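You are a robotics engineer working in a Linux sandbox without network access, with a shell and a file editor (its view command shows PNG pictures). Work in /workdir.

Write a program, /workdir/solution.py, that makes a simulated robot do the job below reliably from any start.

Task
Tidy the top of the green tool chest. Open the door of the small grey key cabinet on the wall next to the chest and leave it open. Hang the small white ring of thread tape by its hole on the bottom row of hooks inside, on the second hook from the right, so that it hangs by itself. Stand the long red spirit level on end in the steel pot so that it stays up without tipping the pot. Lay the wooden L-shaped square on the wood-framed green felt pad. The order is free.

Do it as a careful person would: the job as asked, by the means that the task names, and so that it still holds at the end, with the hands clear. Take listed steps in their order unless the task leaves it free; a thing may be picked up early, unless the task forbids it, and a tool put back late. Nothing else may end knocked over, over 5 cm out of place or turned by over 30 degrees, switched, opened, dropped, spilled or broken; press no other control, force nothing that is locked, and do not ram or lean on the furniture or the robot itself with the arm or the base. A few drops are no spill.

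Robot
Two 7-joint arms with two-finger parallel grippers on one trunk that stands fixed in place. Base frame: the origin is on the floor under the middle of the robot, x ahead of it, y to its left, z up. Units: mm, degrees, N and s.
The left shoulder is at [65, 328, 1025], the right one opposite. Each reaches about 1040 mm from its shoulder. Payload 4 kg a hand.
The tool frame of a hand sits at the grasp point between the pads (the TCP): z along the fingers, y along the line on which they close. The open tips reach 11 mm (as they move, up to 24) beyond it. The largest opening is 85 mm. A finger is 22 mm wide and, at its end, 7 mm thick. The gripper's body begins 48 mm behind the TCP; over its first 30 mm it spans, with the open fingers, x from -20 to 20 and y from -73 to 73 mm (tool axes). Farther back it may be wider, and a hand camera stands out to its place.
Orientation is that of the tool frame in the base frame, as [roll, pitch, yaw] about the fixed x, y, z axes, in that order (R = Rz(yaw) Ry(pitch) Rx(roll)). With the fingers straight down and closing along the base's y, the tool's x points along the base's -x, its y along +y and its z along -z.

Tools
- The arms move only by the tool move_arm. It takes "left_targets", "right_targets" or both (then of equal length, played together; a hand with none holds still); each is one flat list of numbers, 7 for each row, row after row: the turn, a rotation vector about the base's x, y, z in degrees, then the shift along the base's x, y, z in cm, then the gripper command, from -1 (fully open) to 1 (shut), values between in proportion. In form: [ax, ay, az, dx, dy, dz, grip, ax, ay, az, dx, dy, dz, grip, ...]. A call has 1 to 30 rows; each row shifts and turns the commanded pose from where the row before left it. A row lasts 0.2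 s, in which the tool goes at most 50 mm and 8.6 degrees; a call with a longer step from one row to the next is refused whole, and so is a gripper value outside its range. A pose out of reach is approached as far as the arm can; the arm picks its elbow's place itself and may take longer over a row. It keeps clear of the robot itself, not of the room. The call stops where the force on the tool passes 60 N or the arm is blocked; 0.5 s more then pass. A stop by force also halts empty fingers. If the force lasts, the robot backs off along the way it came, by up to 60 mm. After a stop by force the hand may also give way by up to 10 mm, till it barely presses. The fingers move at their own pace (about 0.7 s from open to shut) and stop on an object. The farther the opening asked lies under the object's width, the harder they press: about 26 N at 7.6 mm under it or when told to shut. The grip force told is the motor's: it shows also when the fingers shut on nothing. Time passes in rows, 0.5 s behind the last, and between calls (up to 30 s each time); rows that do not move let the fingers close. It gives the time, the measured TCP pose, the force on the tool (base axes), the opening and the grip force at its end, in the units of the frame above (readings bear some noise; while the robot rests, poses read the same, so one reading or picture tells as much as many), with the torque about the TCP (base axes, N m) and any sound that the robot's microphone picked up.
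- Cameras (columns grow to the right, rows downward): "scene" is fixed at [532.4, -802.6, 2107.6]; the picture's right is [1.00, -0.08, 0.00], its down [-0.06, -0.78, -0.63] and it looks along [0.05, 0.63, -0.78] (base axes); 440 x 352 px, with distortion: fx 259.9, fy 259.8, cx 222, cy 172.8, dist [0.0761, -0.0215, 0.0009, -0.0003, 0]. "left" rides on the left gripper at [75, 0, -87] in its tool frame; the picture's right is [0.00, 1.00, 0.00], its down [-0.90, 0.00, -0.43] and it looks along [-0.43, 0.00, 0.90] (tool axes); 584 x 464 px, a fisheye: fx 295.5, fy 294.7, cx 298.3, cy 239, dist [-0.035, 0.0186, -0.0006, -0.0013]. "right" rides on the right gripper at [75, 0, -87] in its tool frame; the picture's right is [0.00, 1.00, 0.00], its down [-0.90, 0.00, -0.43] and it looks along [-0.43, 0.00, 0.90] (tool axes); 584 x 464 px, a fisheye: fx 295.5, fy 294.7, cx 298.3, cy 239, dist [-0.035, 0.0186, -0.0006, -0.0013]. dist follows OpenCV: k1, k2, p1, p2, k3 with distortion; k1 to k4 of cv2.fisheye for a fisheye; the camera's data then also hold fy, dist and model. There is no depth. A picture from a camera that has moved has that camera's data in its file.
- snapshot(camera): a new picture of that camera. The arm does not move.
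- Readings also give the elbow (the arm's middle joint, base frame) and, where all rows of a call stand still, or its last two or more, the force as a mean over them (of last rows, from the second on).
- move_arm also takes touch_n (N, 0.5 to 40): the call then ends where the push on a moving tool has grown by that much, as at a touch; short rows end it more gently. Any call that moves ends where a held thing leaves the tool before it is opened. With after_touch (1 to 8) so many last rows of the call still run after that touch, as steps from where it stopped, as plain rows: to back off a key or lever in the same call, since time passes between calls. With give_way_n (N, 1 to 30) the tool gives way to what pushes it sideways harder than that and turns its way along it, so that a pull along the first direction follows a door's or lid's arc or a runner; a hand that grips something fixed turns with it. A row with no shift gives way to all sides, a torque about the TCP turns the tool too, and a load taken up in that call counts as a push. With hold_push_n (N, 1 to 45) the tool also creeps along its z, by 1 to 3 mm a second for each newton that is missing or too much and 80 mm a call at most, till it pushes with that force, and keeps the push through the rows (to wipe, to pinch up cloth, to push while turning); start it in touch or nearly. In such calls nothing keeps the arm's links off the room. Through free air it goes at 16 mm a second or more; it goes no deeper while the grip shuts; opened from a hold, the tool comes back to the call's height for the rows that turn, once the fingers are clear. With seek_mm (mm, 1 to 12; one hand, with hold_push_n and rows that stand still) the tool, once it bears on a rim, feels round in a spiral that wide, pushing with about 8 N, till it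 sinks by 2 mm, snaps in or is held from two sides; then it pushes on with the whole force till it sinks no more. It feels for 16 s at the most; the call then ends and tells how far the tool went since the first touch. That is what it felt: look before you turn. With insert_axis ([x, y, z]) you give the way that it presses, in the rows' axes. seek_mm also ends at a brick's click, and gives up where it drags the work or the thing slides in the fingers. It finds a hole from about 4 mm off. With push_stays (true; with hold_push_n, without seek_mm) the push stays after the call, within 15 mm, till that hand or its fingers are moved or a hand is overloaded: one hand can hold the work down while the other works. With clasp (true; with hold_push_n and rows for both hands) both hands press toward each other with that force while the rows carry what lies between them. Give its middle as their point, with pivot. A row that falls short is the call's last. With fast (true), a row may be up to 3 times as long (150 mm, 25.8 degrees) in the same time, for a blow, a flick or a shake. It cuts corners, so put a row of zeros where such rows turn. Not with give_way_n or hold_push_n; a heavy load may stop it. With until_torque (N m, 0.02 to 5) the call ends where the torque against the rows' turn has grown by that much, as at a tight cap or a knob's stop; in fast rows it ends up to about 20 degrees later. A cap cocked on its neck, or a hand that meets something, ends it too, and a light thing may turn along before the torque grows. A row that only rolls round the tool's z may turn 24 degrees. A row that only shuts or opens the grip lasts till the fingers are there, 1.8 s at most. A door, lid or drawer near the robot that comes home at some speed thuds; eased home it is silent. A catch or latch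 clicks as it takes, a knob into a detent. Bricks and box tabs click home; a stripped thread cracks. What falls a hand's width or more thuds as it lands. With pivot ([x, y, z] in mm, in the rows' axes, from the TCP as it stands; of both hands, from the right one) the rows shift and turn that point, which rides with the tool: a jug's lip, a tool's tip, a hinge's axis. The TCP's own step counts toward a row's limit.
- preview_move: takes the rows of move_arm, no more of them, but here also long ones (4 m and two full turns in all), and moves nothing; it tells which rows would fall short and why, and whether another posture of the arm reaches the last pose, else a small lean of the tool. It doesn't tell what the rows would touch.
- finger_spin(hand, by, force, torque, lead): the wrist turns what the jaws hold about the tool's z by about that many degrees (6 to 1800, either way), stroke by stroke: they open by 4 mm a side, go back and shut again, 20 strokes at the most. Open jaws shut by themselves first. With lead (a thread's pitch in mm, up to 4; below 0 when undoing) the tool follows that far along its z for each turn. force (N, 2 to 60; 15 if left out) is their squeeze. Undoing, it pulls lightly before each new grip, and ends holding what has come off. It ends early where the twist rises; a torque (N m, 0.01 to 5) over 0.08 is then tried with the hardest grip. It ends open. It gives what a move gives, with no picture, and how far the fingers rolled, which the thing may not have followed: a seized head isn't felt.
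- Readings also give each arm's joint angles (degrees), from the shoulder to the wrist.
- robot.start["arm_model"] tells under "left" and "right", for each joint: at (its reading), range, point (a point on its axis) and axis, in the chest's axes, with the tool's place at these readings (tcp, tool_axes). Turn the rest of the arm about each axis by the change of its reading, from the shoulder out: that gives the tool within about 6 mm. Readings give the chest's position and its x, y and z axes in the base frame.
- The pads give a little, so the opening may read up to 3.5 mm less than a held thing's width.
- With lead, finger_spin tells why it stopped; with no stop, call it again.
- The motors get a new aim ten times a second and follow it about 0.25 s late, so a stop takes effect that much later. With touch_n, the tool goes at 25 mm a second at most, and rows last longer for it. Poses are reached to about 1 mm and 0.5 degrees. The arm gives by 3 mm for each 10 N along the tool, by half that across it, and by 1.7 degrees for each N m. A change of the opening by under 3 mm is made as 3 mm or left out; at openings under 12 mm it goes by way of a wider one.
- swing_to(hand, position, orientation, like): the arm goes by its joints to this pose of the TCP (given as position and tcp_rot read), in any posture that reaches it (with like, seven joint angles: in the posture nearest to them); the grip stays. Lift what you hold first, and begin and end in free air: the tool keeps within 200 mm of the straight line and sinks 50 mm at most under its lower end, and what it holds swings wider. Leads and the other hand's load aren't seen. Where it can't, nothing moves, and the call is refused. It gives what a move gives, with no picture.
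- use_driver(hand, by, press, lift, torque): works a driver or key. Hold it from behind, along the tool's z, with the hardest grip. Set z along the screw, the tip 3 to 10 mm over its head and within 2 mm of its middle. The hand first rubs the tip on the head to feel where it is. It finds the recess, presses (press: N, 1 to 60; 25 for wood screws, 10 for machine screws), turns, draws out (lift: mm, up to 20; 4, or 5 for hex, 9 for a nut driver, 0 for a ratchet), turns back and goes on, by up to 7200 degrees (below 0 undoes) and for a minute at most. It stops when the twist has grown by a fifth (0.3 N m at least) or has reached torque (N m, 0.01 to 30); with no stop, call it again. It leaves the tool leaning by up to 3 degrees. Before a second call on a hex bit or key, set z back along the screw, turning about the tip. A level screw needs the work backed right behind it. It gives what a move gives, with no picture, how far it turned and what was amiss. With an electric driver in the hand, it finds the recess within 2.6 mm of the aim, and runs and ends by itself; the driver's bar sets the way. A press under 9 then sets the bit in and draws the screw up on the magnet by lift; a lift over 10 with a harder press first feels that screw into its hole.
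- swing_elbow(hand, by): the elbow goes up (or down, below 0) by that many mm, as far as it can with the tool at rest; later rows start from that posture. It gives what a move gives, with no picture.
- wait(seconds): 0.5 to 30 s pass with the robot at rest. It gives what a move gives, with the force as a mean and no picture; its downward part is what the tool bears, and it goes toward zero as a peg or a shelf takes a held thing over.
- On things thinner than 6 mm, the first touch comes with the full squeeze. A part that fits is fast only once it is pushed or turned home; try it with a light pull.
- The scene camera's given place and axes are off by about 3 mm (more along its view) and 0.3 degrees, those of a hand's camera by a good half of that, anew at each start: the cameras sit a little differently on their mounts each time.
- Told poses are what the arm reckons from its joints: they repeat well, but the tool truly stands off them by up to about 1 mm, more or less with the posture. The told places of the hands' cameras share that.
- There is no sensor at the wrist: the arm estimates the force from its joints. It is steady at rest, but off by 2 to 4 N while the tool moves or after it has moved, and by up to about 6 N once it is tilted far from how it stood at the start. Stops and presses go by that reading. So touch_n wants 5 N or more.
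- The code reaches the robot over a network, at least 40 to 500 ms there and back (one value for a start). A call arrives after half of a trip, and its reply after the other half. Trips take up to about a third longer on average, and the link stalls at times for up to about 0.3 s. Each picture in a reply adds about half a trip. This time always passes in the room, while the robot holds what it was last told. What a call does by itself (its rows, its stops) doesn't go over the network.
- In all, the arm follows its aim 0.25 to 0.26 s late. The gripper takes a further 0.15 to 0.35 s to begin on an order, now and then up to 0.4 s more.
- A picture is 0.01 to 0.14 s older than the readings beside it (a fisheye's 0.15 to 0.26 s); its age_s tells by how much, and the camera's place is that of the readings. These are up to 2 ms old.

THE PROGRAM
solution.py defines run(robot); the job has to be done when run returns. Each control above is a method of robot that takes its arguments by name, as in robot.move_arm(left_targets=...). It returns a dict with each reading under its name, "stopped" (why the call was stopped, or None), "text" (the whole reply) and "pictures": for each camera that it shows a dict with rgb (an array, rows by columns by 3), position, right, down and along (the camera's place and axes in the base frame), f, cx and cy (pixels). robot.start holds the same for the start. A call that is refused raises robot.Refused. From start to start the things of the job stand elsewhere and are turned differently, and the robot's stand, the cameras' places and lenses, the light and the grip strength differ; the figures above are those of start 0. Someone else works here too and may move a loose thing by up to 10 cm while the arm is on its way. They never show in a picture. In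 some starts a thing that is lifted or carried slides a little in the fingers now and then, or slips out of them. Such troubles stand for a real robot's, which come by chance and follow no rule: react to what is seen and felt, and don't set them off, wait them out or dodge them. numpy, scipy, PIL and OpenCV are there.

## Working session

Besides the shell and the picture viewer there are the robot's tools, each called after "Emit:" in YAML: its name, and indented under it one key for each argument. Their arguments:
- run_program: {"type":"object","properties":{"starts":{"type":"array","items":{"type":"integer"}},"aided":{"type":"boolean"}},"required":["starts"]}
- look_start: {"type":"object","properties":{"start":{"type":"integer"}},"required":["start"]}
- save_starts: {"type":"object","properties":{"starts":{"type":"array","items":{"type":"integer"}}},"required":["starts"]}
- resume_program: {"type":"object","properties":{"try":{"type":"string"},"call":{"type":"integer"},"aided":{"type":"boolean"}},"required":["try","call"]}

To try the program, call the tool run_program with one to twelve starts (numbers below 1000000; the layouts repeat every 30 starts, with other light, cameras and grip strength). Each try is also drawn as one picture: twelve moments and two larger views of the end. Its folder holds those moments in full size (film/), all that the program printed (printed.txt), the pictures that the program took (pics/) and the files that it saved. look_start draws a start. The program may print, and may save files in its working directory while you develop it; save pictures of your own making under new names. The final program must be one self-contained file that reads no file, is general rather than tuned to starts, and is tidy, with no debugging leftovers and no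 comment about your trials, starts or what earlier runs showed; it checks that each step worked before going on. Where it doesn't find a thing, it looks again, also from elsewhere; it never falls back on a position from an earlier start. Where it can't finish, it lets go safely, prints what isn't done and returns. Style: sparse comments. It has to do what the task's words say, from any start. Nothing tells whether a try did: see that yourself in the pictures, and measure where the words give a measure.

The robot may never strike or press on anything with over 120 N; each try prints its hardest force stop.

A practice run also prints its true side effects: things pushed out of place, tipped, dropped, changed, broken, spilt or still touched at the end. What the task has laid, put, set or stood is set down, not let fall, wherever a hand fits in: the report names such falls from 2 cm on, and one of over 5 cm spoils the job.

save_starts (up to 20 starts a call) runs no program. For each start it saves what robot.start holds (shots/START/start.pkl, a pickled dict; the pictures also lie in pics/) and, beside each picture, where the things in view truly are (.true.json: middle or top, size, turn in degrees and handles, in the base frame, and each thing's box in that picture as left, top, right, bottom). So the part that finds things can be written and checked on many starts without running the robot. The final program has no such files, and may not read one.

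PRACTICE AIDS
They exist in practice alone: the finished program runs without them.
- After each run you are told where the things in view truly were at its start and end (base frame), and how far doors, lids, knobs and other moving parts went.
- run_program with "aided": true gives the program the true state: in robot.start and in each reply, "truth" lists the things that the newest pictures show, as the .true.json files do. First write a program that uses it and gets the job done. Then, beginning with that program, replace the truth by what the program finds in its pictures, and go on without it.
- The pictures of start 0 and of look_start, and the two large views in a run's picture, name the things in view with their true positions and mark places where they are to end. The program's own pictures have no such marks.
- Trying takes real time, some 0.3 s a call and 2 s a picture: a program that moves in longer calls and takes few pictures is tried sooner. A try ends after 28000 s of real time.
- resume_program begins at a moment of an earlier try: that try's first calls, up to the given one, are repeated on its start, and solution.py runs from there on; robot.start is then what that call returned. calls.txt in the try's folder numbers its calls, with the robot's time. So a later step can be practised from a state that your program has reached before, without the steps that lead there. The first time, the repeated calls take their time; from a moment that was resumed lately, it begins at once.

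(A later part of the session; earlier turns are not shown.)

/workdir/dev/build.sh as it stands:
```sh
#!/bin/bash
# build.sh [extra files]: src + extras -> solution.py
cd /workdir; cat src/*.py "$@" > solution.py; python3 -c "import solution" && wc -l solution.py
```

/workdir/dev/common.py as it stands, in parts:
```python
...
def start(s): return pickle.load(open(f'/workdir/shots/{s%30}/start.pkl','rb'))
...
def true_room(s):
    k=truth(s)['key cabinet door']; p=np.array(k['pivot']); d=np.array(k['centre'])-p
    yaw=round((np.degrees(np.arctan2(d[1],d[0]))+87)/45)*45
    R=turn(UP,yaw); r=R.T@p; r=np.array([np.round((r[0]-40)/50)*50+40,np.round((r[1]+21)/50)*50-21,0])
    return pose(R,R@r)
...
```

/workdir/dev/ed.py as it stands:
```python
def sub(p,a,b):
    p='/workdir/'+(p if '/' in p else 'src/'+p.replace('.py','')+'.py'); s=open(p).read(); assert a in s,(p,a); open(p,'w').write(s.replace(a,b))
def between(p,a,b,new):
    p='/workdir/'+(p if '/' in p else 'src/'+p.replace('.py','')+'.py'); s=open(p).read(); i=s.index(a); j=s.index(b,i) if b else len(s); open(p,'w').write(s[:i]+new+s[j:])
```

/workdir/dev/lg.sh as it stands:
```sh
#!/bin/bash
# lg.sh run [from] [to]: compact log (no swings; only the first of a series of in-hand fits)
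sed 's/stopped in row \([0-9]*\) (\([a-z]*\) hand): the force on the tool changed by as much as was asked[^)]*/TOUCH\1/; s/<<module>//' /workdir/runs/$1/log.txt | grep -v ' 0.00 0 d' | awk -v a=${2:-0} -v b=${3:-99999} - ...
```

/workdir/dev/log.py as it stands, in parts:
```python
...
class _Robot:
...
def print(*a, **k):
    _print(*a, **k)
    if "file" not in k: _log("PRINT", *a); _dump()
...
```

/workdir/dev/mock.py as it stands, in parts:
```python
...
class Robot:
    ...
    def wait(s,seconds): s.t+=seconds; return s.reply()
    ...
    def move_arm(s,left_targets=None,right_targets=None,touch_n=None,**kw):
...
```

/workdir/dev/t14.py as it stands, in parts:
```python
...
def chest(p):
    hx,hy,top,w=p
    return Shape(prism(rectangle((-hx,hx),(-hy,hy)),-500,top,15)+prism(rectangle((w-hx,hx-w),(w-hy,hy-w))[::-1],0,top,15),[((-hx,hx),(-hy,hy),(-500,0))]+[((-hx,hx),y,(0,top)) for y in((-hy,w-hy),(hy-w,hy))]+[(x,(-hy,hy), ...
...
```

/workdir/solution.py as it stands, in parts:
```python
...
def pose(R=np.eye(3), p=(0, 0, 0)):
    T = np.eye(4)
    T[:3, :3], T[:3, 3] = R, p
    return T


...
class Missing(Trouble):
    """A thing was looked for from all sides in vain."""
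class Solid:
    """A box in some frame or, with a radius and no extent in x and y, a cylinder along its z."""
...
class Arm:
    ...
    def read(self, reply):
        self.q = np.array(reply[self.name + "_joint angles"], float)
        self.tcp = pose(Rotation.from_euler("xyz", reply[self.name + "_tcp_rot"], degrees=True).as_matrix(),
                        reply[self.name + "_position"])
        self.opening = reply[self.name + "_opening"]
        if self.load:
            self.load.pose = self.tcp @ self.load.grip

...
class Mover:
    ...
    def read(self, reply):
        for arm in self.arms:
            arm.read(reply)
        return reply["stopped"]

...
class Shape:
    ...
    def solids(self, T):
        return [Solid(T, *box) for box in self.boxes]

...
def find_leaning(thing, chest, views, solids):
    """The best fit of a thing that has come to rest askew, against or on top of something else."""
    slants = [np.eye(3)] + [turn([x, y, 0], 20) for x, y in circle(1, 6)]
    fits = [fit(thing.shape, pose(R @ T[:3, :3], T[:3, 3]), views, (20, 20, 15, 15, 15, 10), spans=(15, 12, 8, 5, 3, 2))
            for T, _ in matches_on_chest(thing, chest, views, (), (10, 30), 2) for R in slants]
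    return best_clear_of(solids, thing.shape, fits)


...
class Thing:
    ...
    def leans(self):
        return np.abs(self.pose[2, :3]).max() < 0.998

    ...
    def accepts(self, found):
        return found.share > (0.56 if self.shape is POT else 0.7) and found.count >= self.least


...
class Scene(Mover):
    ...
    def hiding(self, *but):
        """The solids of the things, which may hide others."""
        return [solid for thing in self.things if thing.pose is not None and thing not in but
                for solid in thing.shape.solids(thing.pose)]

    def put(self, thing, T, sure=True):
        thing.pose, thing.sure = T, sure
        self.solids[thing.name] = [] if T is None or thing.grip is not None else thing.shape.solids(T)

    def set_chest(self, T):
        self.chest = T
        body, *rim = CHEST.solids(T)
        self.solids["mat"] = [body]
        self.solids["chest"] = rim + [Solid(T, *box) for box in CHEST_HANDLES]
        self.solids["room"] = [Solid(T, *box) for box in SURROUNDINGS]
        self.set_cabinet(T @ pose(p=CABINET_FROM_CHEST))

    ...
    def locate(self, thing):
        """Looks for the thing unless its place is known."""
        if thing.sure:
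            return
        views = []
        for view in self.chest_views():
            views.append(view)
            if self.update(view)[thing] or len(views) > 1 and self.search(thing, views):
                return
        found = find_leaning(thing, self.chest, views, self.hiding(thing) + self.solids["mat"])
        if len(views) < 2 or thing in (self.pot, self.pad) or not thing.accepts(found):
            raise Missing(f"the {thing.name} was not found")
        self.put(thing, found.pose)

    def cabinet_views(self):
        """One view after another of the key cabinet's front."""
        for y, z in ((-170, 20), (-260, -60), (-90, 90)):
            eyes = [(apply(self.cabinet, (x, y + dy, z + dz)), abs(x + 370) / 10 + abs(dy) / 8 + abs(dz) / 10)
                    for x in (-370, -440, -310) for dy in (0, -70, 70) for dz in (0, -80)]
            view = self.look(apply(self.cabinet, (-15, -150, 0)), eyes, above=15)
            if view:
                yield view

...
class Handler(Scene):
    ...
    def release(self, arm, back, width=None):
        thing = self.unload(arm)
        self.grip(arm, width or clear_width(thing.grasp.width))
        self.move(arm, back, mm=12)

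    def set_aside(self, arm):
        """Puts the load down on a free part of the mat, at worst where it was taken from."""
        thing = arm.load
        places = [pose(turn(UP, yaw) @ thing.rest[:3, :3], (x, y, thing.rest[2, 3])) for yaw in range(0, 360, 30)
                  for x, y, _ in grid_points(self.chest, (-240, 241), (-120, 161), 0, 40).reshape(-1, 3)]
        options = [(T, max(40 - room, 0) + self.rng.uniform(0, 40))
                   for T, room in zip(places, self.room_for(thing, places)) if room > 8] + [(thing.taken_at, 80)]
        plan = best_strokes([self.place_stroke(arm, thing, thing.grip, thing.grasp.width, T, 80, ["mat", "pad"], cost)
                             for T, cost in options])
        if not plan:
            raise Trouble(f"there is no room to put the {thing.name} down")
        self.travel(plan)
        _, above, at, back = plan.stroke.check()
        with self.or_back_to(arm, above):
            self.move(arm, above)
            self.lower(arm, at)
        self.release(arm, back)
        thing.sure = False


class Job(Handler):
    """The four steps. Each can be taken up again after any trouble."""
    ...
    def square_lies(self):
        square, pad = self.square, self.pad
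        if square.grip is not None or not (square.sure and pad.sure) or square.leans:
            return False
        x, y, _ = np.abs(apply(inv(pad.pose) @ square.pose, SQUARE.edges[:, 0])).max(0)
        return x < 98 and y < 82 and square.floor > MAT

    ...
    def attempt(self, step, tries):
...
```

```bash
cd /workdir && export OMP_NUM_THREADS=1 OPENBLAS_NUM_THREADS=1 && python3 - <<'E'
exec(open('dev/ed.py').read())
between('f_scene','''        found = find_leaning(''','''    def cabinet_views''','''        if len(views) > 1 and thing not in (self.pot, self.pad):
            found = find_leaning(thing, self.chest, views, self.hiding(thing) + self.solids["mat"])
            if thing.accepts(found):
                return self.put(thing, found.pose)
        raise Missing(f"the {thing.name} was not found")

''')
sub('f_scene','.max() < 0.998','.max() < 0.99')
sub('g_handling','''        self.release(arm, back)
        thing.sure = False''','''        self.release(arm, back)
        self.put(thing, thing.flat, sure=False)''')
E
sed -n '80,110p' dev/log.py
cat > dev/mkresume.py <<'E'
"""mkresume.py layout body.py : solution.py for a resumed test; body.py defines test(job)"""
exec(open('/workdir/dev/common.py').read())
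n=int(sys.argv[1]); st=start(n); chest=true_room(n)@pose(p=(-391,-559,960))
keep={k:st[k] for k in ('arm_model','chest axes','chest position')}
open('/tmp/res.py','w').write(open(sys.argv[2]).read()+f'''
def run(robot):
    rep = robot.move_arm(left_targets=[0,0,0,0,0,0,-1]*6, right_targets=[0,0,0,0,0,0,-1]*6)
    rep = robot.wait(seconds=0.5)
    pics = {{c: robot.snapshot(camera=c)["pictures"][c] for c in ("left", "right")}}
    r = _Robot(robot); r.start = {{**rep, **{json.loads(json.dumps(keep,default=lambda a:np.asarray(a).tolist()))!r}, "pictures": pics}}
    j = Job(r); j.door = 97; j.set_chest(np.array({chest.tolist()})); j.solids["clutter"] = [Solid(j.chest,(-290,28),(-198,-82),(0,32))]
    j.tape.hangs = True
    test(j)
''')
os.system('/workdir/dev/build.sh dev/log.py /tmp/res.py')
E
cat > /tmp/body.py <<'E'
def test(j):
    j.attempt(j.lay_square, 4); j.attempt(j.free_hands, 3); print("lies", j.square_lies())
E
python3 dev/mkresume.py 26 /tmp/body.py
```

```text
    with open("states.pkl", "ab") as f:
        _pickle.dump(dict(call=_T[1], chest=j.chest, cabinet=j.cabinet, door=j.door, pot_home=j.pot_home, clutter=[s.__dict__ for s in j.solids.get("clutter", [])],
            things={t.name: dict(pose=t.pose, grip=t.grip, grasp=t.grasp and tuple(t.grasp), rest=t.rest, taken_at=t.taken_at, sure=t.sure, hangs=t.hangs) for t in j.things},
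            arms={a.name: dict(q=a.q, opening=a.opening, parked=a.parked, width=a.width, load=a.load and a.load.name, kin=a.kin.__dict__) for a in j.arms}), f)
_run = run
def run(robot):
    _run(_Robot(robot))
    _log("cpu", _time.process_time())
2000 solution.py
```

Emit:
resume_program:
  try: "032_start146"
  call: 114
  aided: true

```text
start 146: the program ran to its end; ended at 381 s after 38 calls; force stops 0; side effects: none; picture: runs/033_start146/film.png
truly, at the start (base frame, mm): key cabinet door middle [791.0, 337.0, 1480.0], turned to 0.0 degrees (shut 0.0, open 105.0); thread tape middle [863.0, 0.0, 968.0], turned 45.0 degrees; spirit level middle [718.0, -286.0, 986.0], turned 45.0 degrees; stick pot middle [809.0, -78.0, 1025.0], turned -8.0 degrees; clamping square middle [637.0, -190.0, 969.0], turned 99.0 degrees; felted display panel middle [981.0, -223.0, 969.0], turned 143.0 degrees; top left locker door middle [196.0, -550.0, 1357.0], turned to 0.0 degrees (shut 0.0, open 105.0)
truly, at the end (base frame, mm): key cabinet door middle [566.0, 339.0, 1480.0], turned to 96.9 degrees (shut 0.0, open 105.0); thread tape middle [858.0, 332.0, 1373.0], turned 131.0 degrees; bottom fourth key hook top [862.0, 335.0, 1378.0], turned -45.0 degrees; spirit level middle [718.0, -287.0, 986.0], turned 45.0 degrees; stick pot middle [840.0, -59.0, 1025.0], turned -8.0 degrees; clamping square middle [961.0, -248.0, 987.0], turned -171.0 degrees; felted display panel middle [981.0, -223.0, 969.0], turned 143.0 degrees; hammer middle [799.0, -417.0, 976.0], turned 45.0 degrees; top tool cabinet drawer middle [729.0, -163.0, 872.0], slid to 0.0 (shut 0.0, open 375.0); second tool cabinet drawer middle [729.0, -163.0, 779.0], slid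 to 0.0 (shut 0.0, open 375.0)
truly, parts that move: key cabinet door turns from 0 (shut) to 105 (open) degrees: 0 at the start, 0 to 97.3 on the way, 96.9 at the end; top left locker door turns from 0 (shut) to 105 (open) degrees: 0 at the start, 0 to 0 on the way, 0 at the end; first aid cabinet door turns from 0 (shut) to 105 (open) degrees: 0 at the start, 0 to 0 on the way, 0 at the end; top tool cabinet drawer slides from 0 (shut) to 375 (open) mm: 0 at the start, 0 to 0 on the way, 0 at the end; second tool cabinet drawer slides from 0 (shut) to 375 (open) mm: 0 at the start, 0 to 0 on the way, 0 at the end; third tool cabinet drawer slides from 0 (shut) to 375 (open) mm: 0 at the start, 0 to 0 on the way, 0 at the end; fourth tool cabinet drawer slides from 0 (shut) to 375 (open) mm: 0 at the start, 0 to 0 on the way, 0 at the end
lies True
```

```bash
cd /workdir && ls -la . src dev && awk 'length>120' src/*.py | head; wc -l src/*.py; dev/lg.sh 033_start146 | tail -60
```

```text
.:
total 148
drwxr-xr-x  8 agent agent  4096 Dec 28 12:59 .
drwxr-xr-x 22 root  root   4096 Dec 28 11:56 ..
drwxr-xr-x  3 agent agent  4096 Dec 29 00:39 dev
-rw-r--r--  1 agent agent   798 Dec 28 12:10 k0.py
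drwxr-xr-x  2 agent agent  4096 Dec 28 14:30 pics
drwxr-xr-x 90 agent agent  4096 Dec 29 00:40 runs
drwxr-xr-x 32 agent agent  4096 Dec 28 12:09 shots
-rw-r--r--  1 agent agent 98935 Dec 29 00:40 solution.py
drwxr-xr-x  2 agent agent  4096 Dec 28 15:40 src
drwxr-xr-x  3 agent agent  4096 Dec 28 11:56 start0
-rw-r--r--  1 agent agent  1014 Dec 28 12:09 summ.py

dev:
total 404
drwxr-xr-x 3 agent agent  4096 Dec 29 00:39 .
drwxr-xr-x 8 agent agent  4096 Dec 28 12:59 ..
-rw-r--r-- 1 agent agent  1477 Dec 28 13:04 arm0.py
-rwxr-xr-x 1 agent agent   162 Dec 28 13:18 build.sh
-rw-r--r-- 1 agent agent  4205 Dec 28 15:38 common.py
-rw-r--r-- 1 agent agent   793 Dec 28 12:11 e1.py
-rw-r--r-- 1 agent agent  1399 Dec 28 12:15 e2.py
-rw-r--r-- 1 agent agent  1602 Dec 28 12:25 e3.py
-rw-r--r-- 1 agent agent  1029 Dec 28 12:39 e4.py
-rw-r--r-- 1 agent agent  1066 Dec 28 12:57 e5.py
-rw-r--r-- 1 agent agent  1308 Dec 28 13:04 e6.py
-rw-r--r-- 1 agent agent  2164 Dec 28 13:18 e7.py
-rw-r--r-- 1 agent agent  1600 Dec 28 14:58 e8.py
-rw-r--r-- 1 agent agent   359 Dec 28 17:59 ed.py
-rw-r--r-- 1 agent agent  5234 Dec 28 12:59 explore_lib.py
-rwxr-xr-x 1 agent agent   486 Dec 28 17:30 lg.sh
-rw-r--r-- 1 agent agent  5285 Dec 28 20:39 log.py
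-rw-r--r-- 1 agent agent   941 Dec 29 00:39 mkresume.py
-rw-r--r-- 1 agent agent  5910 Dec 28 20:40 mock.py
-rw-r--r-- 1 agent agent   582 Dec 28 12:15 mont.py
-rw-r--r-- 1 agent agent   685 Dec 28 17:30 sh.py
-rw-r--r-- 1 agent agent 89777 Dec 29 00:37 solution_12of12.py
drwxr-xr-x 2 agent agent  4096 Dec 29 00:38 src_12of12
-rw-r--r-- 1 agent agent  2708 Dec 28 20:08 state.py
-rwxr-xr-x 1 agent agent   305 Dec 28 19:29 sum.sh
-rw-r--r-- 1 agent agent   428 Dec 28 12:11 t1.py
-rw-r--r-- 1 agent agent   443 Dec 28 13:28 t10.py
-rw-r--r-- 1 agent agent  1404 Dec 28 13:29 t11.py
-rw-r--r-- 1 agent agent   614 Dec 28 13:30 t12.py
-rw-r--r-- 1 agent agent  2299 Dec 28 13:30 t13.py
-rw-r--r-- 1 agent agent  1268 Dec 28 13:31 t14.py
-rw-r--r-- 1 agent agent   442 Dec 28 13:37 t15.py
-rw-r--r-- 1 agent agent  1216 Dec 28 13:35 t16.py
-rw-r--r-- 1 agent agent  1398 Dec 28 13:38 t17.py
-rw-r--r-- 1 agent agent  1166 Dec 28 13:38 t18.py
-rw-r--r-- 1 agent agent   767 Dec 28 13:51 t19.py
-rw-r--r-- 1 agent agent   798 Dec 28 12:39 t2.py
-rw-r--r-- 1 agent agent   543 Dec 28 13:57 t20.py
-rw-r--r-- 1 agent agent  1293 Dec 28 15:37 t21.py
-rw-r--r-- 1 agent agent   366 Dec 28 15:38 t22.py
-rw-r--r-- 1 agent agent   498 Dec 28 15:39 t23.py
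-rw-r--r-- 1 agent agent   803 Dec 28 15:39 t24.py
-rw-r--r-- 1 agent agent  1249 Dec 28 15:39 t25.py
-rw-r--r-- 1 agent agent   791 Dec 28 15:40 t26.py
-rw-r--r-- 1 agent agent   888 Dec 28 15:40 t27.py
-rw-r--r-- 1 agent agent   718 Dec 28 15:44 t28.py
-rw-r--r-- 1 agent agent   929 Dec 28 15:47 t29.py
-rw-r--r-- 1 agent agent  1085 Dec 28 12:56 t3.py
-rw-r--r-- 1 agent agent   853 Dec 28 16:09 t30.py
-rw-r--r-- 1 agent agent   408 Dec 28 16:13 t31.py
-rw-r--r-- 1 agent agent   941 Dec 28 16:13 t32.py
-rw-r--r-- 1 agent agent  1609 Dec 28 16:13 t33.py
-rw-r--r-- 1 agent agent   444 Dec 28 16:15 t34.py
-rw-r--r-- 1 agent agent   692 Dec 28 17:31 t35.py
-rw-r--r-- 1 agent agent   559 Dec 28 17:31 t36.py
-rw-r--r-- 1 agent agent  1396 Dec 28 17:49 t37.py
-rw-r--r-- 1 agent agent   714 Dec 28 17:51 t38.py
-rw-r--r-- 1 agent agent  1506 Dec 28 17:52 t39.py
-rw-r--r-- 1 agent agent  2043 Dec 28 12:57 t4.py
-rw-r--r-- 1 agent agent  1473 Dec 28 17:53 t40.py
-rw-r--r-- 1 agent agent  1637 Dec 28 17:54 t41.py
-rw-r--r-- 1 agent agent   834 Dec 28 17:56 t42.py
-rw-r--r-- 1 agent agent  2541 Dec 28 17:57 t43.py
-rw-r--r-- 1 agent agent  2171 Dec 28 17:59 t44.py
-rw-r--r-- 1 agent agent  1429 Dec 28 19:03 t45.py
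-rw-r--r-- 1 agent agent   780 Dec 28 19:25 t46.py
-rw-r--r-- 1 agent agent  1541 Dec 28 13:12 t5.py
-rw-r--r-- 1 agent agent   693 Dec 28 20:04 t50.py
-rw-r--r-- 1 agent agent   407 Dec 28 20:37 t51.py
-rw-r--r-- 1 agent agent   357 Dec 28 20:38 t52.py
-rw-r--r-- 1 agent agent   778 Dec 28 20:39 t53.py
-rw-r--r-- 1 agent agent   917 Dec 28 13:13 t6.py
-rw-r--r-- 1 agent agent  1949 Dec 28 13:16 t7.py
-rw-r--r-- 1 agent agent   884 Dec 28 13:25 t8.py
-rw-r--r-- 1 agent agent  1505 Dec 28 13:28 t9.py
-rw-r--r-- 1 agent agent  1499 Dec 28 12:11 tri.py

src:
total 112
drwxr-xr-x 2 agent agent  4096 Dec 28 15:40 .
drwxr-xr-x 8 agent agent  4096 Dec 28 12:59 ..
-rw-r--r-- 1 agent agent  1130 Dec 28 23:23 0_head.py
-rw-r--r-- 1 agent agent  5899 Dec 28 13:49 a_kin.py
-rw-r--r-- 1 agent agent  2453 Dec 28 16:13 b_view.py
-rw-r--r-- 1 agent agent 19732 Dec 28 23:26 c_motion.py
-rw-r--r-- 1 agent agent  7046 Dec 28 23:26 d_shapes.py
-rw-r--r-- 1 agent agent 11296 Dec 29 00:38 e_sight.py
-rw-r--r-- 1 agent agent 13993 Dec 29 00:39 f_scene.py
-rw-r--r-- 1 agent agent 13428 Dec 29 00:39 g_handling.py
-rw-r--r-- 1 agent agent 16366 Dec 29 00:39 h_job.py
   35 src/0_head.py
  157 src/a_kin.py
   52 src/b_view.py
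  431 src/c_motion.py
  129 src/d_shapes.py
  222 src/e_sight.py
  284 src/f_scene.py
  270 src/g_handling.py
  322 src/h_job.py
 1902 total
[ 0.0 c0] fit FINGERS __init__<__init__ 0.97 154 d [-2.2 2.1 1.7] [0. 0. 0.]
[ 0.0 c0] fit FINGERS __init__<__init__ 0.88 139 d [ 1.5 -0.6 -0.2] [0. 0. 0.]
[ 0.0 c0] cabinet [ 679.5 437.7 1480. ] [-0. -0. 45.]
[ 0.0 c0] PLAN chest_views<locate left 19 [ 572.6 -8.3 1345.1] [-180. -41.1 -45. ] 
[315.8 c4] PIC 4 left picture<chest_views
[315.8 c4] TRUE tape [ 858. 332. 1373.] 131.0 80
[315.8 c4] TRUE level [ 718. -287. 986.] 45.0 0
[315.8 c4] TRUE pot [ 840. -59. 1025.] -8.0 0
[315.8 c4] TRUE square [ 658. -225. 969.] 132.0 0
[315.8 c4] TRUE pad [ 981. -223. 969.] 143.0 0
[315.8 c4] search level [ 719.6 -287. 985.7] [90. -0. 44.9]
[315.8 c4] search pot [ 840.7 -59.1 1025. ] [-0. -0. 45.]
[315.8 c4] search pad [ 983.1 -223.8 969. ] [ -0. -0. 143.3]
[315.8 c4] search square [ 658.4 -225. 968.8] [ -0. -0. 131.5]
[334.0 c5] mv r grip<seize 3 [0. 0. 0.] p [ 303.2 -214.3 1818.2] F [-0.6 2.6 -4.4] o 62.3 
[334.0 c5] PLAN seize<take right 39 [ 668.6 -168.7 1051.2] [-180. -55. -48.5] tilt 55 lean 0
[344.6 c10] PIC 10 right picture<seize
[345.7 c11] mv r seize<take 1 [ 0.3 0.3 -0.5] p [ 668.4 -167.9 1050.3] F [-1.1 0.9 -0.7] o 62.3 
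[349.3 c12] mv r seize<take 3 [ 22.9 -26.7 -65.6] p [ 691.2 -195. 984.9] F [-1.6 0.1 1.2] o 62.3 
[350.4 c14] PIC 14 right picture<seize
[352.4 c15] mv r grip<seize 3 [0. 0. 0.] p [ 691.6 -194.7 985.3] F [-1.5 0. 0.8] o 30.0 
[354.8 c16] mv r take<lay_square 9 [-23.3 26. 65.9] p [ 668.3 -169.1 1051.1] F [-1.1 0.9 -2.2] o 30.0 
[355.9 c18] PIC 18 right picture<take
[355.9 c18] TRUE held square in tool [-13.7 44.7 9.3] [ 635. -199. 1034.] 131.0 0
[355.9 c18] grip square [-13.5 45. 9.9] [180. 55. 180.]
[355.9 c18] PLAN carry<lay_square right 24 [ 898.7 -212.2 1110.2] [-180. -55. 8.5] 
[360.2 c19] REFUSED swing_to it found no way there; nothing moved [ 32. 51.2 62.5 58.1 105.5 -43.5 -141.4]
[365.5 c23] PIC 23 right picture<lay_down
[365.5 c23] TRUE held square in tool [-12.9 45.3 9.6] [ 906. -257. 1094.] -171.0 0
[365.5 c23] grip square [-13.6 45. 9.5] [180. 55. 180.]
[367.7 c24] mv r lay_down<lay_square 4 [ 56.9 9.1 -81.6] p [ 955.5 -203. 1029. ] F [ 0. 0.2 -2.9] o 30.0 
[368.8 c26] PIC 26 right picture<lay_down
[368.8 c26] TRUE held square in tool [-12.7 45.6 8.9] [ 962. -248. 1013.] -172.0 0
[368.8 c26] grip square [-13.8 45. 9.7] [180. 55. 180.]
[370.2 c27] mv r lay_down<lay_square 1 [-0.5 -1.1 0.3] p [ 955. -204.2 1028.7] F [-0.1 0.5 -2.5] o 30.0 
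[371.5 c28] mv r lower<lay_down 1 [ -0.1 0.2 -15.9] p [ 955.1 -203.6 1012.3] F [-1. 0.8 -0.6] o 30.0 
[375.5 c29] mv r lower<lay_down 27 [ -0.2 -0.4 -26.5] p [ 954.5 -203.4 1002.8] F [-0.1 0.5 -0.1] o 30.0 TOUCH17
[377.3 c30] mv r grip<release 3 [0. 0. 0.] p [ 954.5 -203.4 1002.7] F [ 0. 0.7 -0.7] o 61.9 
[380.1 c31] mv r release<lay_down 11 [-54.4 -9.1 107.6] p [ 900.8 -212.6 1109.8] F [-0.3 3.8 -1.2] o 61.9 
[381.2 c33] PIC 33 right picture<lay_down
[381.2 c33] TRUE square [ 961. -248. 987.] -171.0 0
[381.2 c33] PRINT lies True
```

```bash
cd /workdir && cat dev/build.sh && diff -ru dev/src_12of12 src
```

```text
#!/bin/bash
# build.sh [extra files]: src + extras -> solution.py
cd /workdir; cat src/*.py "$@" > solution.py; python3 -c "import solution" && wc -l solution.py
diff -ru dev/src_12of12/e_sight.py src/e_sight.py
--- dev/src_12of12/e_sight.py	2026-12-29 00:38:26.308416547 +0000
+++ src/e_sight.py	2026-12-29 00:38:26.324669811 +0000
@@ -174,22 +174,36 @@
     return best, merit > max(110, 1.5 * rival)
 
 
-def find_on_chest(thing, chest, views, solids, pad):
-    """The best fit of a thing that lies anywhere on the chest's mat or on the pad, given as solids."""
-    best = Fit(None, 0.0, 0)
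-    for R, floor in product(thing.rests, (0, PAD_HEIGHT)[:1 + len(pad)]):
+def matches_on_chest(thing, chest, views, solids, floors, keep):
+    """Likely poses of a thing that lies flat at one of the heights over the chest's mat, each with that height."""
+    for R, floor in product(thing.rests, floors):
         stamp, height = top_stamp(thing.shape, R, 4)
         points = grid_points(chest, (-380, 380), (-270, 270), floor + 2 * height, 2.5)
         image = plan_view(views, points, solids, thing.likeness)
-        for x, y, yaw in best_matches(image, stamp, thing.yaws, 2.5, 5):
-            foot = apply(chest, (x - 380, y - 270, 5))
-            if any(solid.distance(foot) < 0 for solid in pad) == (floor > 0):
-                T = chest @ flat_pose(x - 380, y - 270, floor + height, yaw) @ pose(R)
-                found = fit(thing.shape, T, views, (20, 20, 0, 0, 0, 10 * (len(thing.yaws) > 1)), solids)
-                edges = apply(found.pose, thing.shape.edges[:, 0])
-                if found.merit > best.merit and all(solid.distance(edges).min() > -5 for solid in solids):
-                    best = found
-    return best
+        for x, y, yaw in best_matches(image, stamp, thing.yaws, 2.5, keep):
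+            yield chest @ flat_pose(x - 380, y - 270, floor + height, yaw) @ pose(R), floor
+
+
+def best_clear_of(solids, shape, fits):
+    clear = [found for found in fits
+             if all(solid.distance(apply(found.pose, shape.edges[:, 0])).min() > -5 for solid in solids)]
+    return max(clear, key=lambda f: f.merit, default=Fit(None, 0.0, 0))
+
+
+def find_on_chest(thing, chest, views, solids, pad):
+    """The best fit of a thing that lies anywhere on the chest's mat or on the pad, given as solids."""
+    fits = [fit(thing.shape, T, views, (20, 20, 0, 0, 0, 10 * (len(thing.yaws) > 1)), solids)
+            for T, floor in matches_on_chest(thing, chest, views, solids, (0, PAD_HEIGHT)[:1 + len(pad)], 5)
+            if any(solid.distance(np.r_[T[:2, 3], MAT + 5]) < 0 for solid in pad) == (floor > 0)]
+    return best_clear_of(solids, thing.shape, fits)
+
+
+def find_leaning(thing, chest, views, solids):
+    """The best fit of a thing that has come to rest askew, against or on top of something else."""
+    slants = [np.eye(3)] + [turn([x, y, 0], 20) for x, y in circle(1, 6)]
+    fits = [fit(thing.shape, pose(R @ T[:3, :3], T[:3, 3]), views, (20, 20, 15, 15, 15, 10), spans=(15, 12, 8, 5, 3, 2))
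+            for T, _ in matches_on_chest(thing, chest, views, (), (10, 30), 2) for R in slants]
+    return best_clear_of(solids, thing.shape, fits)
 
 
 def find_clutter(chest, views, solids):
diff -ru dev/src_12of12/f_scene.py src/f_scene.py
--- dev/src_12of12/f_scene.py	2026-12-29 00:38:26.308490537 +0000
+++ src/f_scene.py	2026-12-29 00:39:59.711654049 +0000
@@ -19,6 +19,20 @@
         return MAT + PAD_HEIGHT * (raised and self.shape is not POT)
 
     @property
+    def leans(self):
+        return np.abs(self.pose[2, :3]).max() < 0.99
+
+    @property
+    def flat(self):
+        """The pose it would have if it did not lean on anything."""
+        if not self.leans:
+            return self.pose
+        R = self.pose[:3, :3]
+        axis = np.abs(R[2]).argmax()
+        R = Rotation.align_vectors([UP], [R[:, axis] * np.sign(R[2, axis])])[0].as_matrix() @ R
+        return pose(R, np.r_[self.pose[:2, 3], self.floor - (self.shape.edges[:, 0] @ R[2]).min()])
+
+    @property
     def on_end(self):
         return self.pose is not None and self.grip is None and abs(self.pose[2, 0]) > 0.95
 
@@ -215,14 +229,18 @@
 
     def locate(self, thing):
         """Looks for the thing unless its place is known."""
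+        if thing.sure:
+            return
         views = []
-        spots = self.chest_views()
-        while not thing.sure:
-            views.append(next(spots, None))
-            if views[-1] is None:
-                raise Missing(f"the {thing.name} was not found")
-            if not self.update(views[-1])[thing] and len(views) > 1:
-                self.search(thing, views)
+        for view in self.chest_views():
+            views.append(view)
+            if self.update(view)[thing] or len(views) > 1 and self.search(thing, views):
+                return
+        if len(views) > 1 and thing not in (self.pot, self.pad):
+            found = find_leaning(thing, self.chest, views, self.hiding(thing) + self.solids["mat"])
+            if thing.accepts(found):
+                return self.put(thing, found.pose)
+        raise Missing(f"the {thing.name} was not found")
 
     def cabinet_views(self):
         """One view after another of the key cabinet's front."""
diff -ru dev/src_12of12/g_handling.py src/g_handling.py
--- dev/src_12of12/g_handling.py	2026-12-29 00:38:26.308570537 +0000
+++ src/g_handling.py	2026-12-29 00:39:59.711946039 +0000
@@ -10,7 +10,7 @@
     side = -1 if tilt < 0 else 1
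     corner = R @ [-11 * side, 0, finger_reach(width)]
     lowest = np.r_[point[:2], thing.floor + rise] - turn(UP, heading)[:, 0] * side * 11 * (1 - abs(tilt) / 45)
-    return Grasp(inv(pose(R, lowest - corner)) @ thing.pose, lean, width, cost)
+    return Grasp(inv(pose(R, lowest - corner)) @ thing.flat, lean, width, cost)
 
 
 def heading_of(direction):
@@ -58,7 +58,7 @@
     def pick_stroke(self, arm, thing, grasp):
         T = thing.pose @ inv(grasp.grip)
         T = pose(turn(np.cross(T[:3, 1], UP), grasp.lean) @ T[:3, :3], T[:3, 3] + UP * abs(grasp.lean) / 4)
-        ground = ["mat", "pad"] if thing.floor > MAT else ["mat"]
+        ground = [] if thing.leans else ["mat", "pad"] if thing.floor > MAT else ["mat"]
         opened = self.space(arm, clear_width(grasp.width), touch=ground)
         shut, loaded = (self.space(arm, grasp.width, load, ground, **{thing.name: []})
                         for load in (None, thing.balls_at(inv(T) @ thing.pose) - [0, 0, 0, 3]))
@@ -100,7 +100,7 @@
                 raise Trouble(f"the fingers missed the {thing.name}")
         self.misses.pop()
         arm.load, thing.grasp, thing.grip = thing, grasp, grasp.grip
-        thing.rest, thing.taken_at = shifted(thing.pose, (MAT - thing.floor) * UP), at @ grasp.grip
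+        thing.rest, thing.taken_at = shifted(thing.flat, (MAT - thing.floor) * UP), at @ grasp.grip
         self.put(thing, thing.pose)
         return rest
 
@@ -267,4 +267,4 @@
             self.move(arm, above)
             self.lower(arm, at)
         self.release(arm, back)
-        thing.sure = False
+        self.put(thing, thing.flat, sure=False)
diff -ru dev/src_12of12/h_job.py src/h_job.py
--- dev/src_12of12/h_job.py	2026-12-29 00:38:26.308533587 +0000
+++ src/h_job.py	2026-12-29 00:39:34.137889051 +0000
@@ -105,7 +105,7 @@
         return found.share > 0.5 and found.count >= self.tape.least and close(found.pose, hanging, 14)
 
     def square_grasps(self):
-        T = self.square.pose
+        T = self.square.flat
         groups = []
         for along, across in ((0, 1), (1, 0)):
             for way, tilt, out in product((1, -1), (0, 20, 35, 45, 55, -20, -35), (-10, 15, 40)):
@@ -129,7 +129,7 @@
 
     def square_lies(self):
         square, pad = self.square, self.pad
-        if square.grip is not None or not (square.sure and pad.sure):
+        if square.grip is not None or not (square.sure and pad.sure) or square.leans:
             return False
         x, y, _ = np.abs(apply(inv(pad.pose) @ square.pose, SQUARE.edges[:, 0])).max(0)
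         return x < 98 and y < 82 and square.floor > MAT
@@ -161,7 +161,7 @@
         self.confirm(view, pad, 20, strict=False)
 
     def level_grasps(self):
-        T = self.level.pose
+        T = self.level.flat
         on_edge = abs(T[2, 1]) > 0.7
         spots = [(0, 22)] if on_edge else [(42, 52), (-42, 52)]
         return [[grasp_at(self.level, apply(T, (x, 0, 0)), heading_of(way * T[:3, 0]), tilt, width,
```

```bash
cd /workdir && ls runs | tail -20; cat /tmp/res.py; cat dev/mkresume.py; ls runs/032_start146 runs/033_start146; cat runs/032_start146/printed.txt | tail -30
```

```text
029_start56
030_start53
030_start54
030_start55
030_start57
030_start58
030_start59
031_start120
031_start122
031_start127
031_start128
031_start139
031_start147
032_start124
032_start129
032_start131
032_start140
032_start142
032_start146
033_start146
def test(j):
    j.attempt(j.lay_square, 4); j.attempt(j.free_hands, 3); print("lies", j.square_lies())

def run(robot):
    rep = robot.move_arm(left_targets=[0,0,0,0,0,0,-1]*6, right_targets=[0,0,0,0,0,0,-1]*6)
    rep = robot.wait(seconds=0.5)
    pics = {c: robot.snapshot(camera=c)["pictures"][c] for c in ("left", "right")}
    r = _Robot(robot); r.start = {**rep, **{'arm_model': {'left': {'at': [-109.2, -21.11, -77.11, 89.81, -20.67, 94.66, -148.76], 'range': [[-175.0, 175.0], [-126.0, 126.0], [-175.0, 175.0], [2.0, 145.0], [-175.0, 175.0], [-117.0, 117.0], [-175.0, 175.0]], 'point': [[60.0, 330.0, -128.4], [54.9, 328.2, 0.0], [73.8, 254.6, 196.3], [102.0, 178.0, 390.3], [282.9, 280.6, 405.4], [373.3, 335.1, 414.3], [373.8, 335.0, 246.8]], 'axis': [[0.0, 0.0, -1.0], [-0.9444, -0.3288, 0.0], [0.1184, -0.3401, 0.9329], [-0.5097, 0.7854, 0.3511], [0.8525, 0.516, 0.0834], [-0.5178, 0.8555, -0.0008], [0.0022, 0.0004, -1.0]], 'slides':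 [False, False, False, False, False, False, False], 'tcp': [374.1, 335.0, 104.8], 'tool_axes': [[-1.0, 0.0009, -0.0022], [0.0009, 1.0, 0.0004], [0.0022, 0.0004, -1.0]]}, 'right': {'at': [86.94, 13.78, 108.6, 92.94, -13.06, 91.47, -158.19], 'range': [[-175.0, 175.0], [-126.0, 126.0], [-175.0, 175.0], [2.0, 145.0], [-175.0, 175.0], [-117.0, 117.0], [-175.0, 175.0]], 'point': [[60.0, -330.0, -128.4], [65.4, -330.3, 0.0], [74.4, -280.6, 204.3], [79.4, -224.8, 407.2], [275.2, -296.5, 411.2], [373.6, -335.7, 414.0], [373.7, -335.5, 246.5]], 'axis': [[0.0, 0.0, 1.0], [-0.9986, 0.0534, 0.0], [-0.0127, -0.2378, -0.9712], [0.3676, 0.9022, -0.2257], [-0.928, 0.3716, -0.026], [0.3717, 0.9284, 0.0001], [-0.0004, 0.0, 1.0]], 'slides': [False, False, False, False, False, False, False], 'tcp': [373.7, -335.5, 104.5], 'tool_axes': [[-1.0, 0.0002, -0.0004], [0.0002, 1.0, 0.0], [0.0004, 0.0, -1.0]]}}, 'chest axes': [[1.0, 0.0, 0.0], [0.0, 1.0, 0.0], [0.0, 0.0, 1.0]], 'chest position': [0.0, -0.1, 1025.0]}, "pictures": pics}
    j = Job(r); j.door = 97; j.set_chest(np.array([[0.7071067811865475, -0.7071067811865476, 0.0, 798.3235559596121], [0.7071067811865476, 0.7071067811865475, 0.0, -234.05234457274713], [0.0, 0.0, 1.0, 960.0], [0.0, 0.0, 0.0, 1.0]])); j.solids["clutter"] = [Solid(j.chest,(-290,28),(-198,-82),(0,32))]
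    j.tape.hangs = True
    test(j)
"""mkresume.py layout body.py : solution.py for a resumed test; body.py defines test(job)"""
exec(open('/workdir/dev/common.py').read())
n=int(sys.argv[1]); st=start(n); chest=true_room(n)@pose(p=(-391,-559,960))
keep={k:st[k] for k in ('arm_model','chest axes','chest position')}
open('/tmp/res.py','w').write(open(sys.argv[2]).read()+f'''
def run(robot):
    rep = robot.move_arm(left_targets=[0,0,0,0,0,0,-1]*6, right_targets=[0,0,0,0,0,0,-1]*6)
    rep = robot.wait(seconds=0.5)
    pics = {{c: robot.snapshot(camera=c)["pictures"][c] for c in ("left", "right")}}
    r = _Robot(robot); r.start = {{**rep, **{json.loads(json.dumps(keep,default=lambda a:np.asarray(a).tolist()))!r}, "pictures": pics}}
    j = Job(r); j.door = 97; j.set_chest(np.array({chest.tolist()})); j.solids["clutter"] = [Solid(j.chest,(-290,28),(-198,-82),(0,32))]
    j.tape.hangs = True
    test(j)
''')
os.system('/workdir/dev/build.sh dev/log.py /tmp/res.py')
runs/032_start146:
calls.txt
film
film.png
pics
printed.txt
solution.py

runs/033_start146:
calls.txt
film
film.png
log.txt
pics
printed.txt
solution.py
states.pkl
views.pkl
lay_square: the square slipped out of the fingers
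lay_square: the square was not found
lay_square: the square was not found
stand_level: the right arm met something
The job is done.
```

```bash
cd /workdir && sed -n 70,135p runs/032_start146/calls.txt | cut -c1-170
```

```text
70 196.0 s snapshot
71 198.2 s move_arm
72 199.3 s wait
73 199.4 s snapshot
74 203.2 s move_arm
75 204.9 s move_arm
76 206.5 s move_arm
77 208.9 s move_arm
78 210.0 s wait
79 210.1 s snapshot
80 234.3 s move_arm
81 237.2 s swing_to
82 240.1 s swing_to
83 242.9 s swing_to
84 244.0 s wait
85 244.1 s snapshot
86 245.2 s move_arm
87 248.8 s move_arm
88 249.8 s wait
89 249.9 s snapshot
90 251.9 s move_arm
91 256.2 s move_arm
92 259.3 s move_arm
93 260.9 s move_arm
94 263.0 s move_arm
95 264.1 s wait
96 264.2 s snapshot
97 271.5 s move_arm
98 276.5 s swing_to
99 278.8 s swing_to
100 281.0 s swing_to
101 282.1 s wait
102 282.2 s snapshot
103 283.3 s move_arm
104 286.9 s move_arm
105 287.9 s wait
106 288.0 s snapshot
107 290.0 s move_arm
108 292.4 s move_arm
109 293.4 s wait
110 293.5 s snapshot
111 296.0 s swing_to
112 299.1 s swing_to
113 302.0 s swing_to
114 303.1 s wait
115 303.2 s snapshot
116 307.4 s swing_to
117 308.5 s wait
118 308.6 s snapshot
119 315.6 s swing_to
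120 316.7 s wait
121 316.8 s snapshot
122 325.4 s swing_to
123 326.4 s wait
124 326.5 s snapshot
125 336.3 s swing_to
126 337.4 s wait
127 337.5 s snapshot
128 348.0 s swing_to
129 349.1 s wait
130 349.2 s snapshot
131 361.8 s swing_to
132 362.9 s wait
133 362.9 s snapshot
134 367.1 s swing_to
135 368.2 s wait
```

```bash
cd /workdir && sed -n 135,260p runs/032_start146/calls.txt | tr '\n' ';' | cut -c1-3500; echo; ls runs/032_start146/film runs/032_start146/pics | tr '\n' ' '; echo; cat runs/033_start146/calls.txt | head -20
```

```text
135 368.2 s wait;136 368.3 s snapshot;137 375.6 s swing_to;138 376.7 s wait;139 376.8 s snapshot;140 385.6 s swing_to;141 386.7 s wait;142 386.8 s snapshot;143 396.6 s swing_to;144 397.6 s wait;145 397.7 s snapshot;146 408.6 s swing_to;147 409.7 s wait;148 409.8 s snapshot;149 422.4 s move_arm;150 425.4 s swing_to;151 428.3 s swing_to;152 429.4 s wait;153 429.5 s snapshot;154 432.7 s move_arm;155 435.0 s move_arm;156 436.4 s move_arm;157 440.1 s swing_to;158 443.4 s swing_to;159 446.6 s swing_to;160 449.8 s swing_to;161 450.8 s wait;162 450.9 s snapshot;163 453.1 s move_arm;164 456.7 s move_arm;165 457.8 s wait;166 457.9 s snapshot;167 460.6 s move_arm;168 463.1 s move_arm;169 464.2 s wait;170 464.3 s snapshot;171 471.8 s swing_to;172 474.4 s swing_to;173 476.0 s swing_to;174 477.6 s swing_to;175 481.0 s swing_to;176 484.1 s swing_to;177 485.2 s wait;178 485.3 s snapshot;179 486.8 s move_arm;180 487.9 s wait;181 488.0 s snapshot;182 489.4 s move_arm;183 490.4 s wait;184 490.5 s snapshot;185 492.2 s move_arm;186 497.0 s move_arm;187 498.0 s wait;188 498.1 s snapshot;189 502.5 s move_arm;190 508.4 s move_arm;191 511.1 s move_arm;192 513.7 s move_arm;193 514.8 s wait;194 514.9 s snapshot;195 519.0 s swing_to;196 520.9 s swing_to;197 524.3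 s swing_to;198 525.4 s wait;199 525.5 s snapshot;200 530.6 s move_arm;201 533.6 s swing_to;202 534.7 s wait;203 534.8 s snapshot;204 535.8 s move_arm;205 539.4 s move_arm;206 540.5 s wait;207 540.5 s snapshot;208 542.3 s move_arm;209 544.7 s move_arm;210 545.8 s wait;211 545.9 s snapshot;212 549.7 s swing_to;213 552.7 s swing_to;214 553.8 s wait;215 553.9 s snapshot;216 558.4 s swing_to;217 559.5 s wait;218 559.6 s snapshot;219 564.5 s swing_to;220 566.1 s swing_to;221 567.6 s move_arm;222 568.7 s wait;223 568.8 s snapshot;224 570.3 s move_arm;225 571.7 s move_arm;226 575.7 s move_arm;227 577.3 s move_arm;228 580.1 s move_arm;229 581.2 s wait;230 581.3 s snapshot;

runs/032_start146/film: 00_0s.png 01_38s.png 02_62s.png 03_86s.png 04_132s.png 05_170s.png 06_198s.png 07_263s.png 08_316s.png 09_409s.png 10_481s.png 11_581s.png  runs/032_start146/pics: 000_left.json 000_left.png 000_right.json 000_right.png 000_scene.json 000_scene.png 008_right.json 008_right.png 012_right.json 012_right.png 017_right.json 017_right.png 045_left.json 045_left.png 053_left.json 053_left.png 057_left.json 057_left.png 066_left.json 066_left.png 072_left.json 072_left.png 076_left.json 076_left.png 081_left.json 081_left.png 092_left.json 092_left.png 096_left.json 096_left.png 103_left.json 103_left.png 110_left.json 110_left.png 115_left.json 115_left.png 123_left.json 123_left.png 130_right.json 130_right.png 134_right.json 134_right.png 139_right.json 139_right.png 144_right.json 144_right.png 147_right.json 147_right.png 151_right.json 151_right.png 154_right.json 154_right.png 158_right.json 158_right.png 161_right.json 161_right.png 165_right.json 165_right.png 168_right.json 168_right.png 171_right.json 171_right.png 175_right.json 175_right.png 178_right.json 178_right.png 182_right.json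 182_right.png 187_right.json 187_right.png 197_right.json 197_right.png 202_right.json 202_right.png 206_right.json 206_right.png 216_left.json 216_left.png 219_left.json 219_left.png 222_left.json 222_left.png 226_left.json 226_left.png 233_left.json 233_left.png 238_right.json 238_right.png 242_right.json 242_right.png 247_right.json 247_right.png 251_right.json 251_right.png 255_right.json 255_right.png 258_left.json 258_left.png 264_right.json 264_right.png 271_right.json 271_right.png 
1 4.2 s swing_to
2 7.4 s swing_to
3 10.6 s swing_to
4 13.9 s swing_to
5 15.0 s wait
6 15.1 s snapshot
7 29.2 s swing_to
8 30.3 s wait
9 30.4 s snapshot
10 37.6 s swing_to
11 41.0 s swing_to
12 42.1 s wait
13 42.2 s snapshot
14 47.1 s move_arm
15 55.8 s swing_to
16 59.4 s swing_to
17 62.3 s swing_to
18 65.2 s swing_to
19 68.0 s swing_to
20 69.0 s move_arm
```

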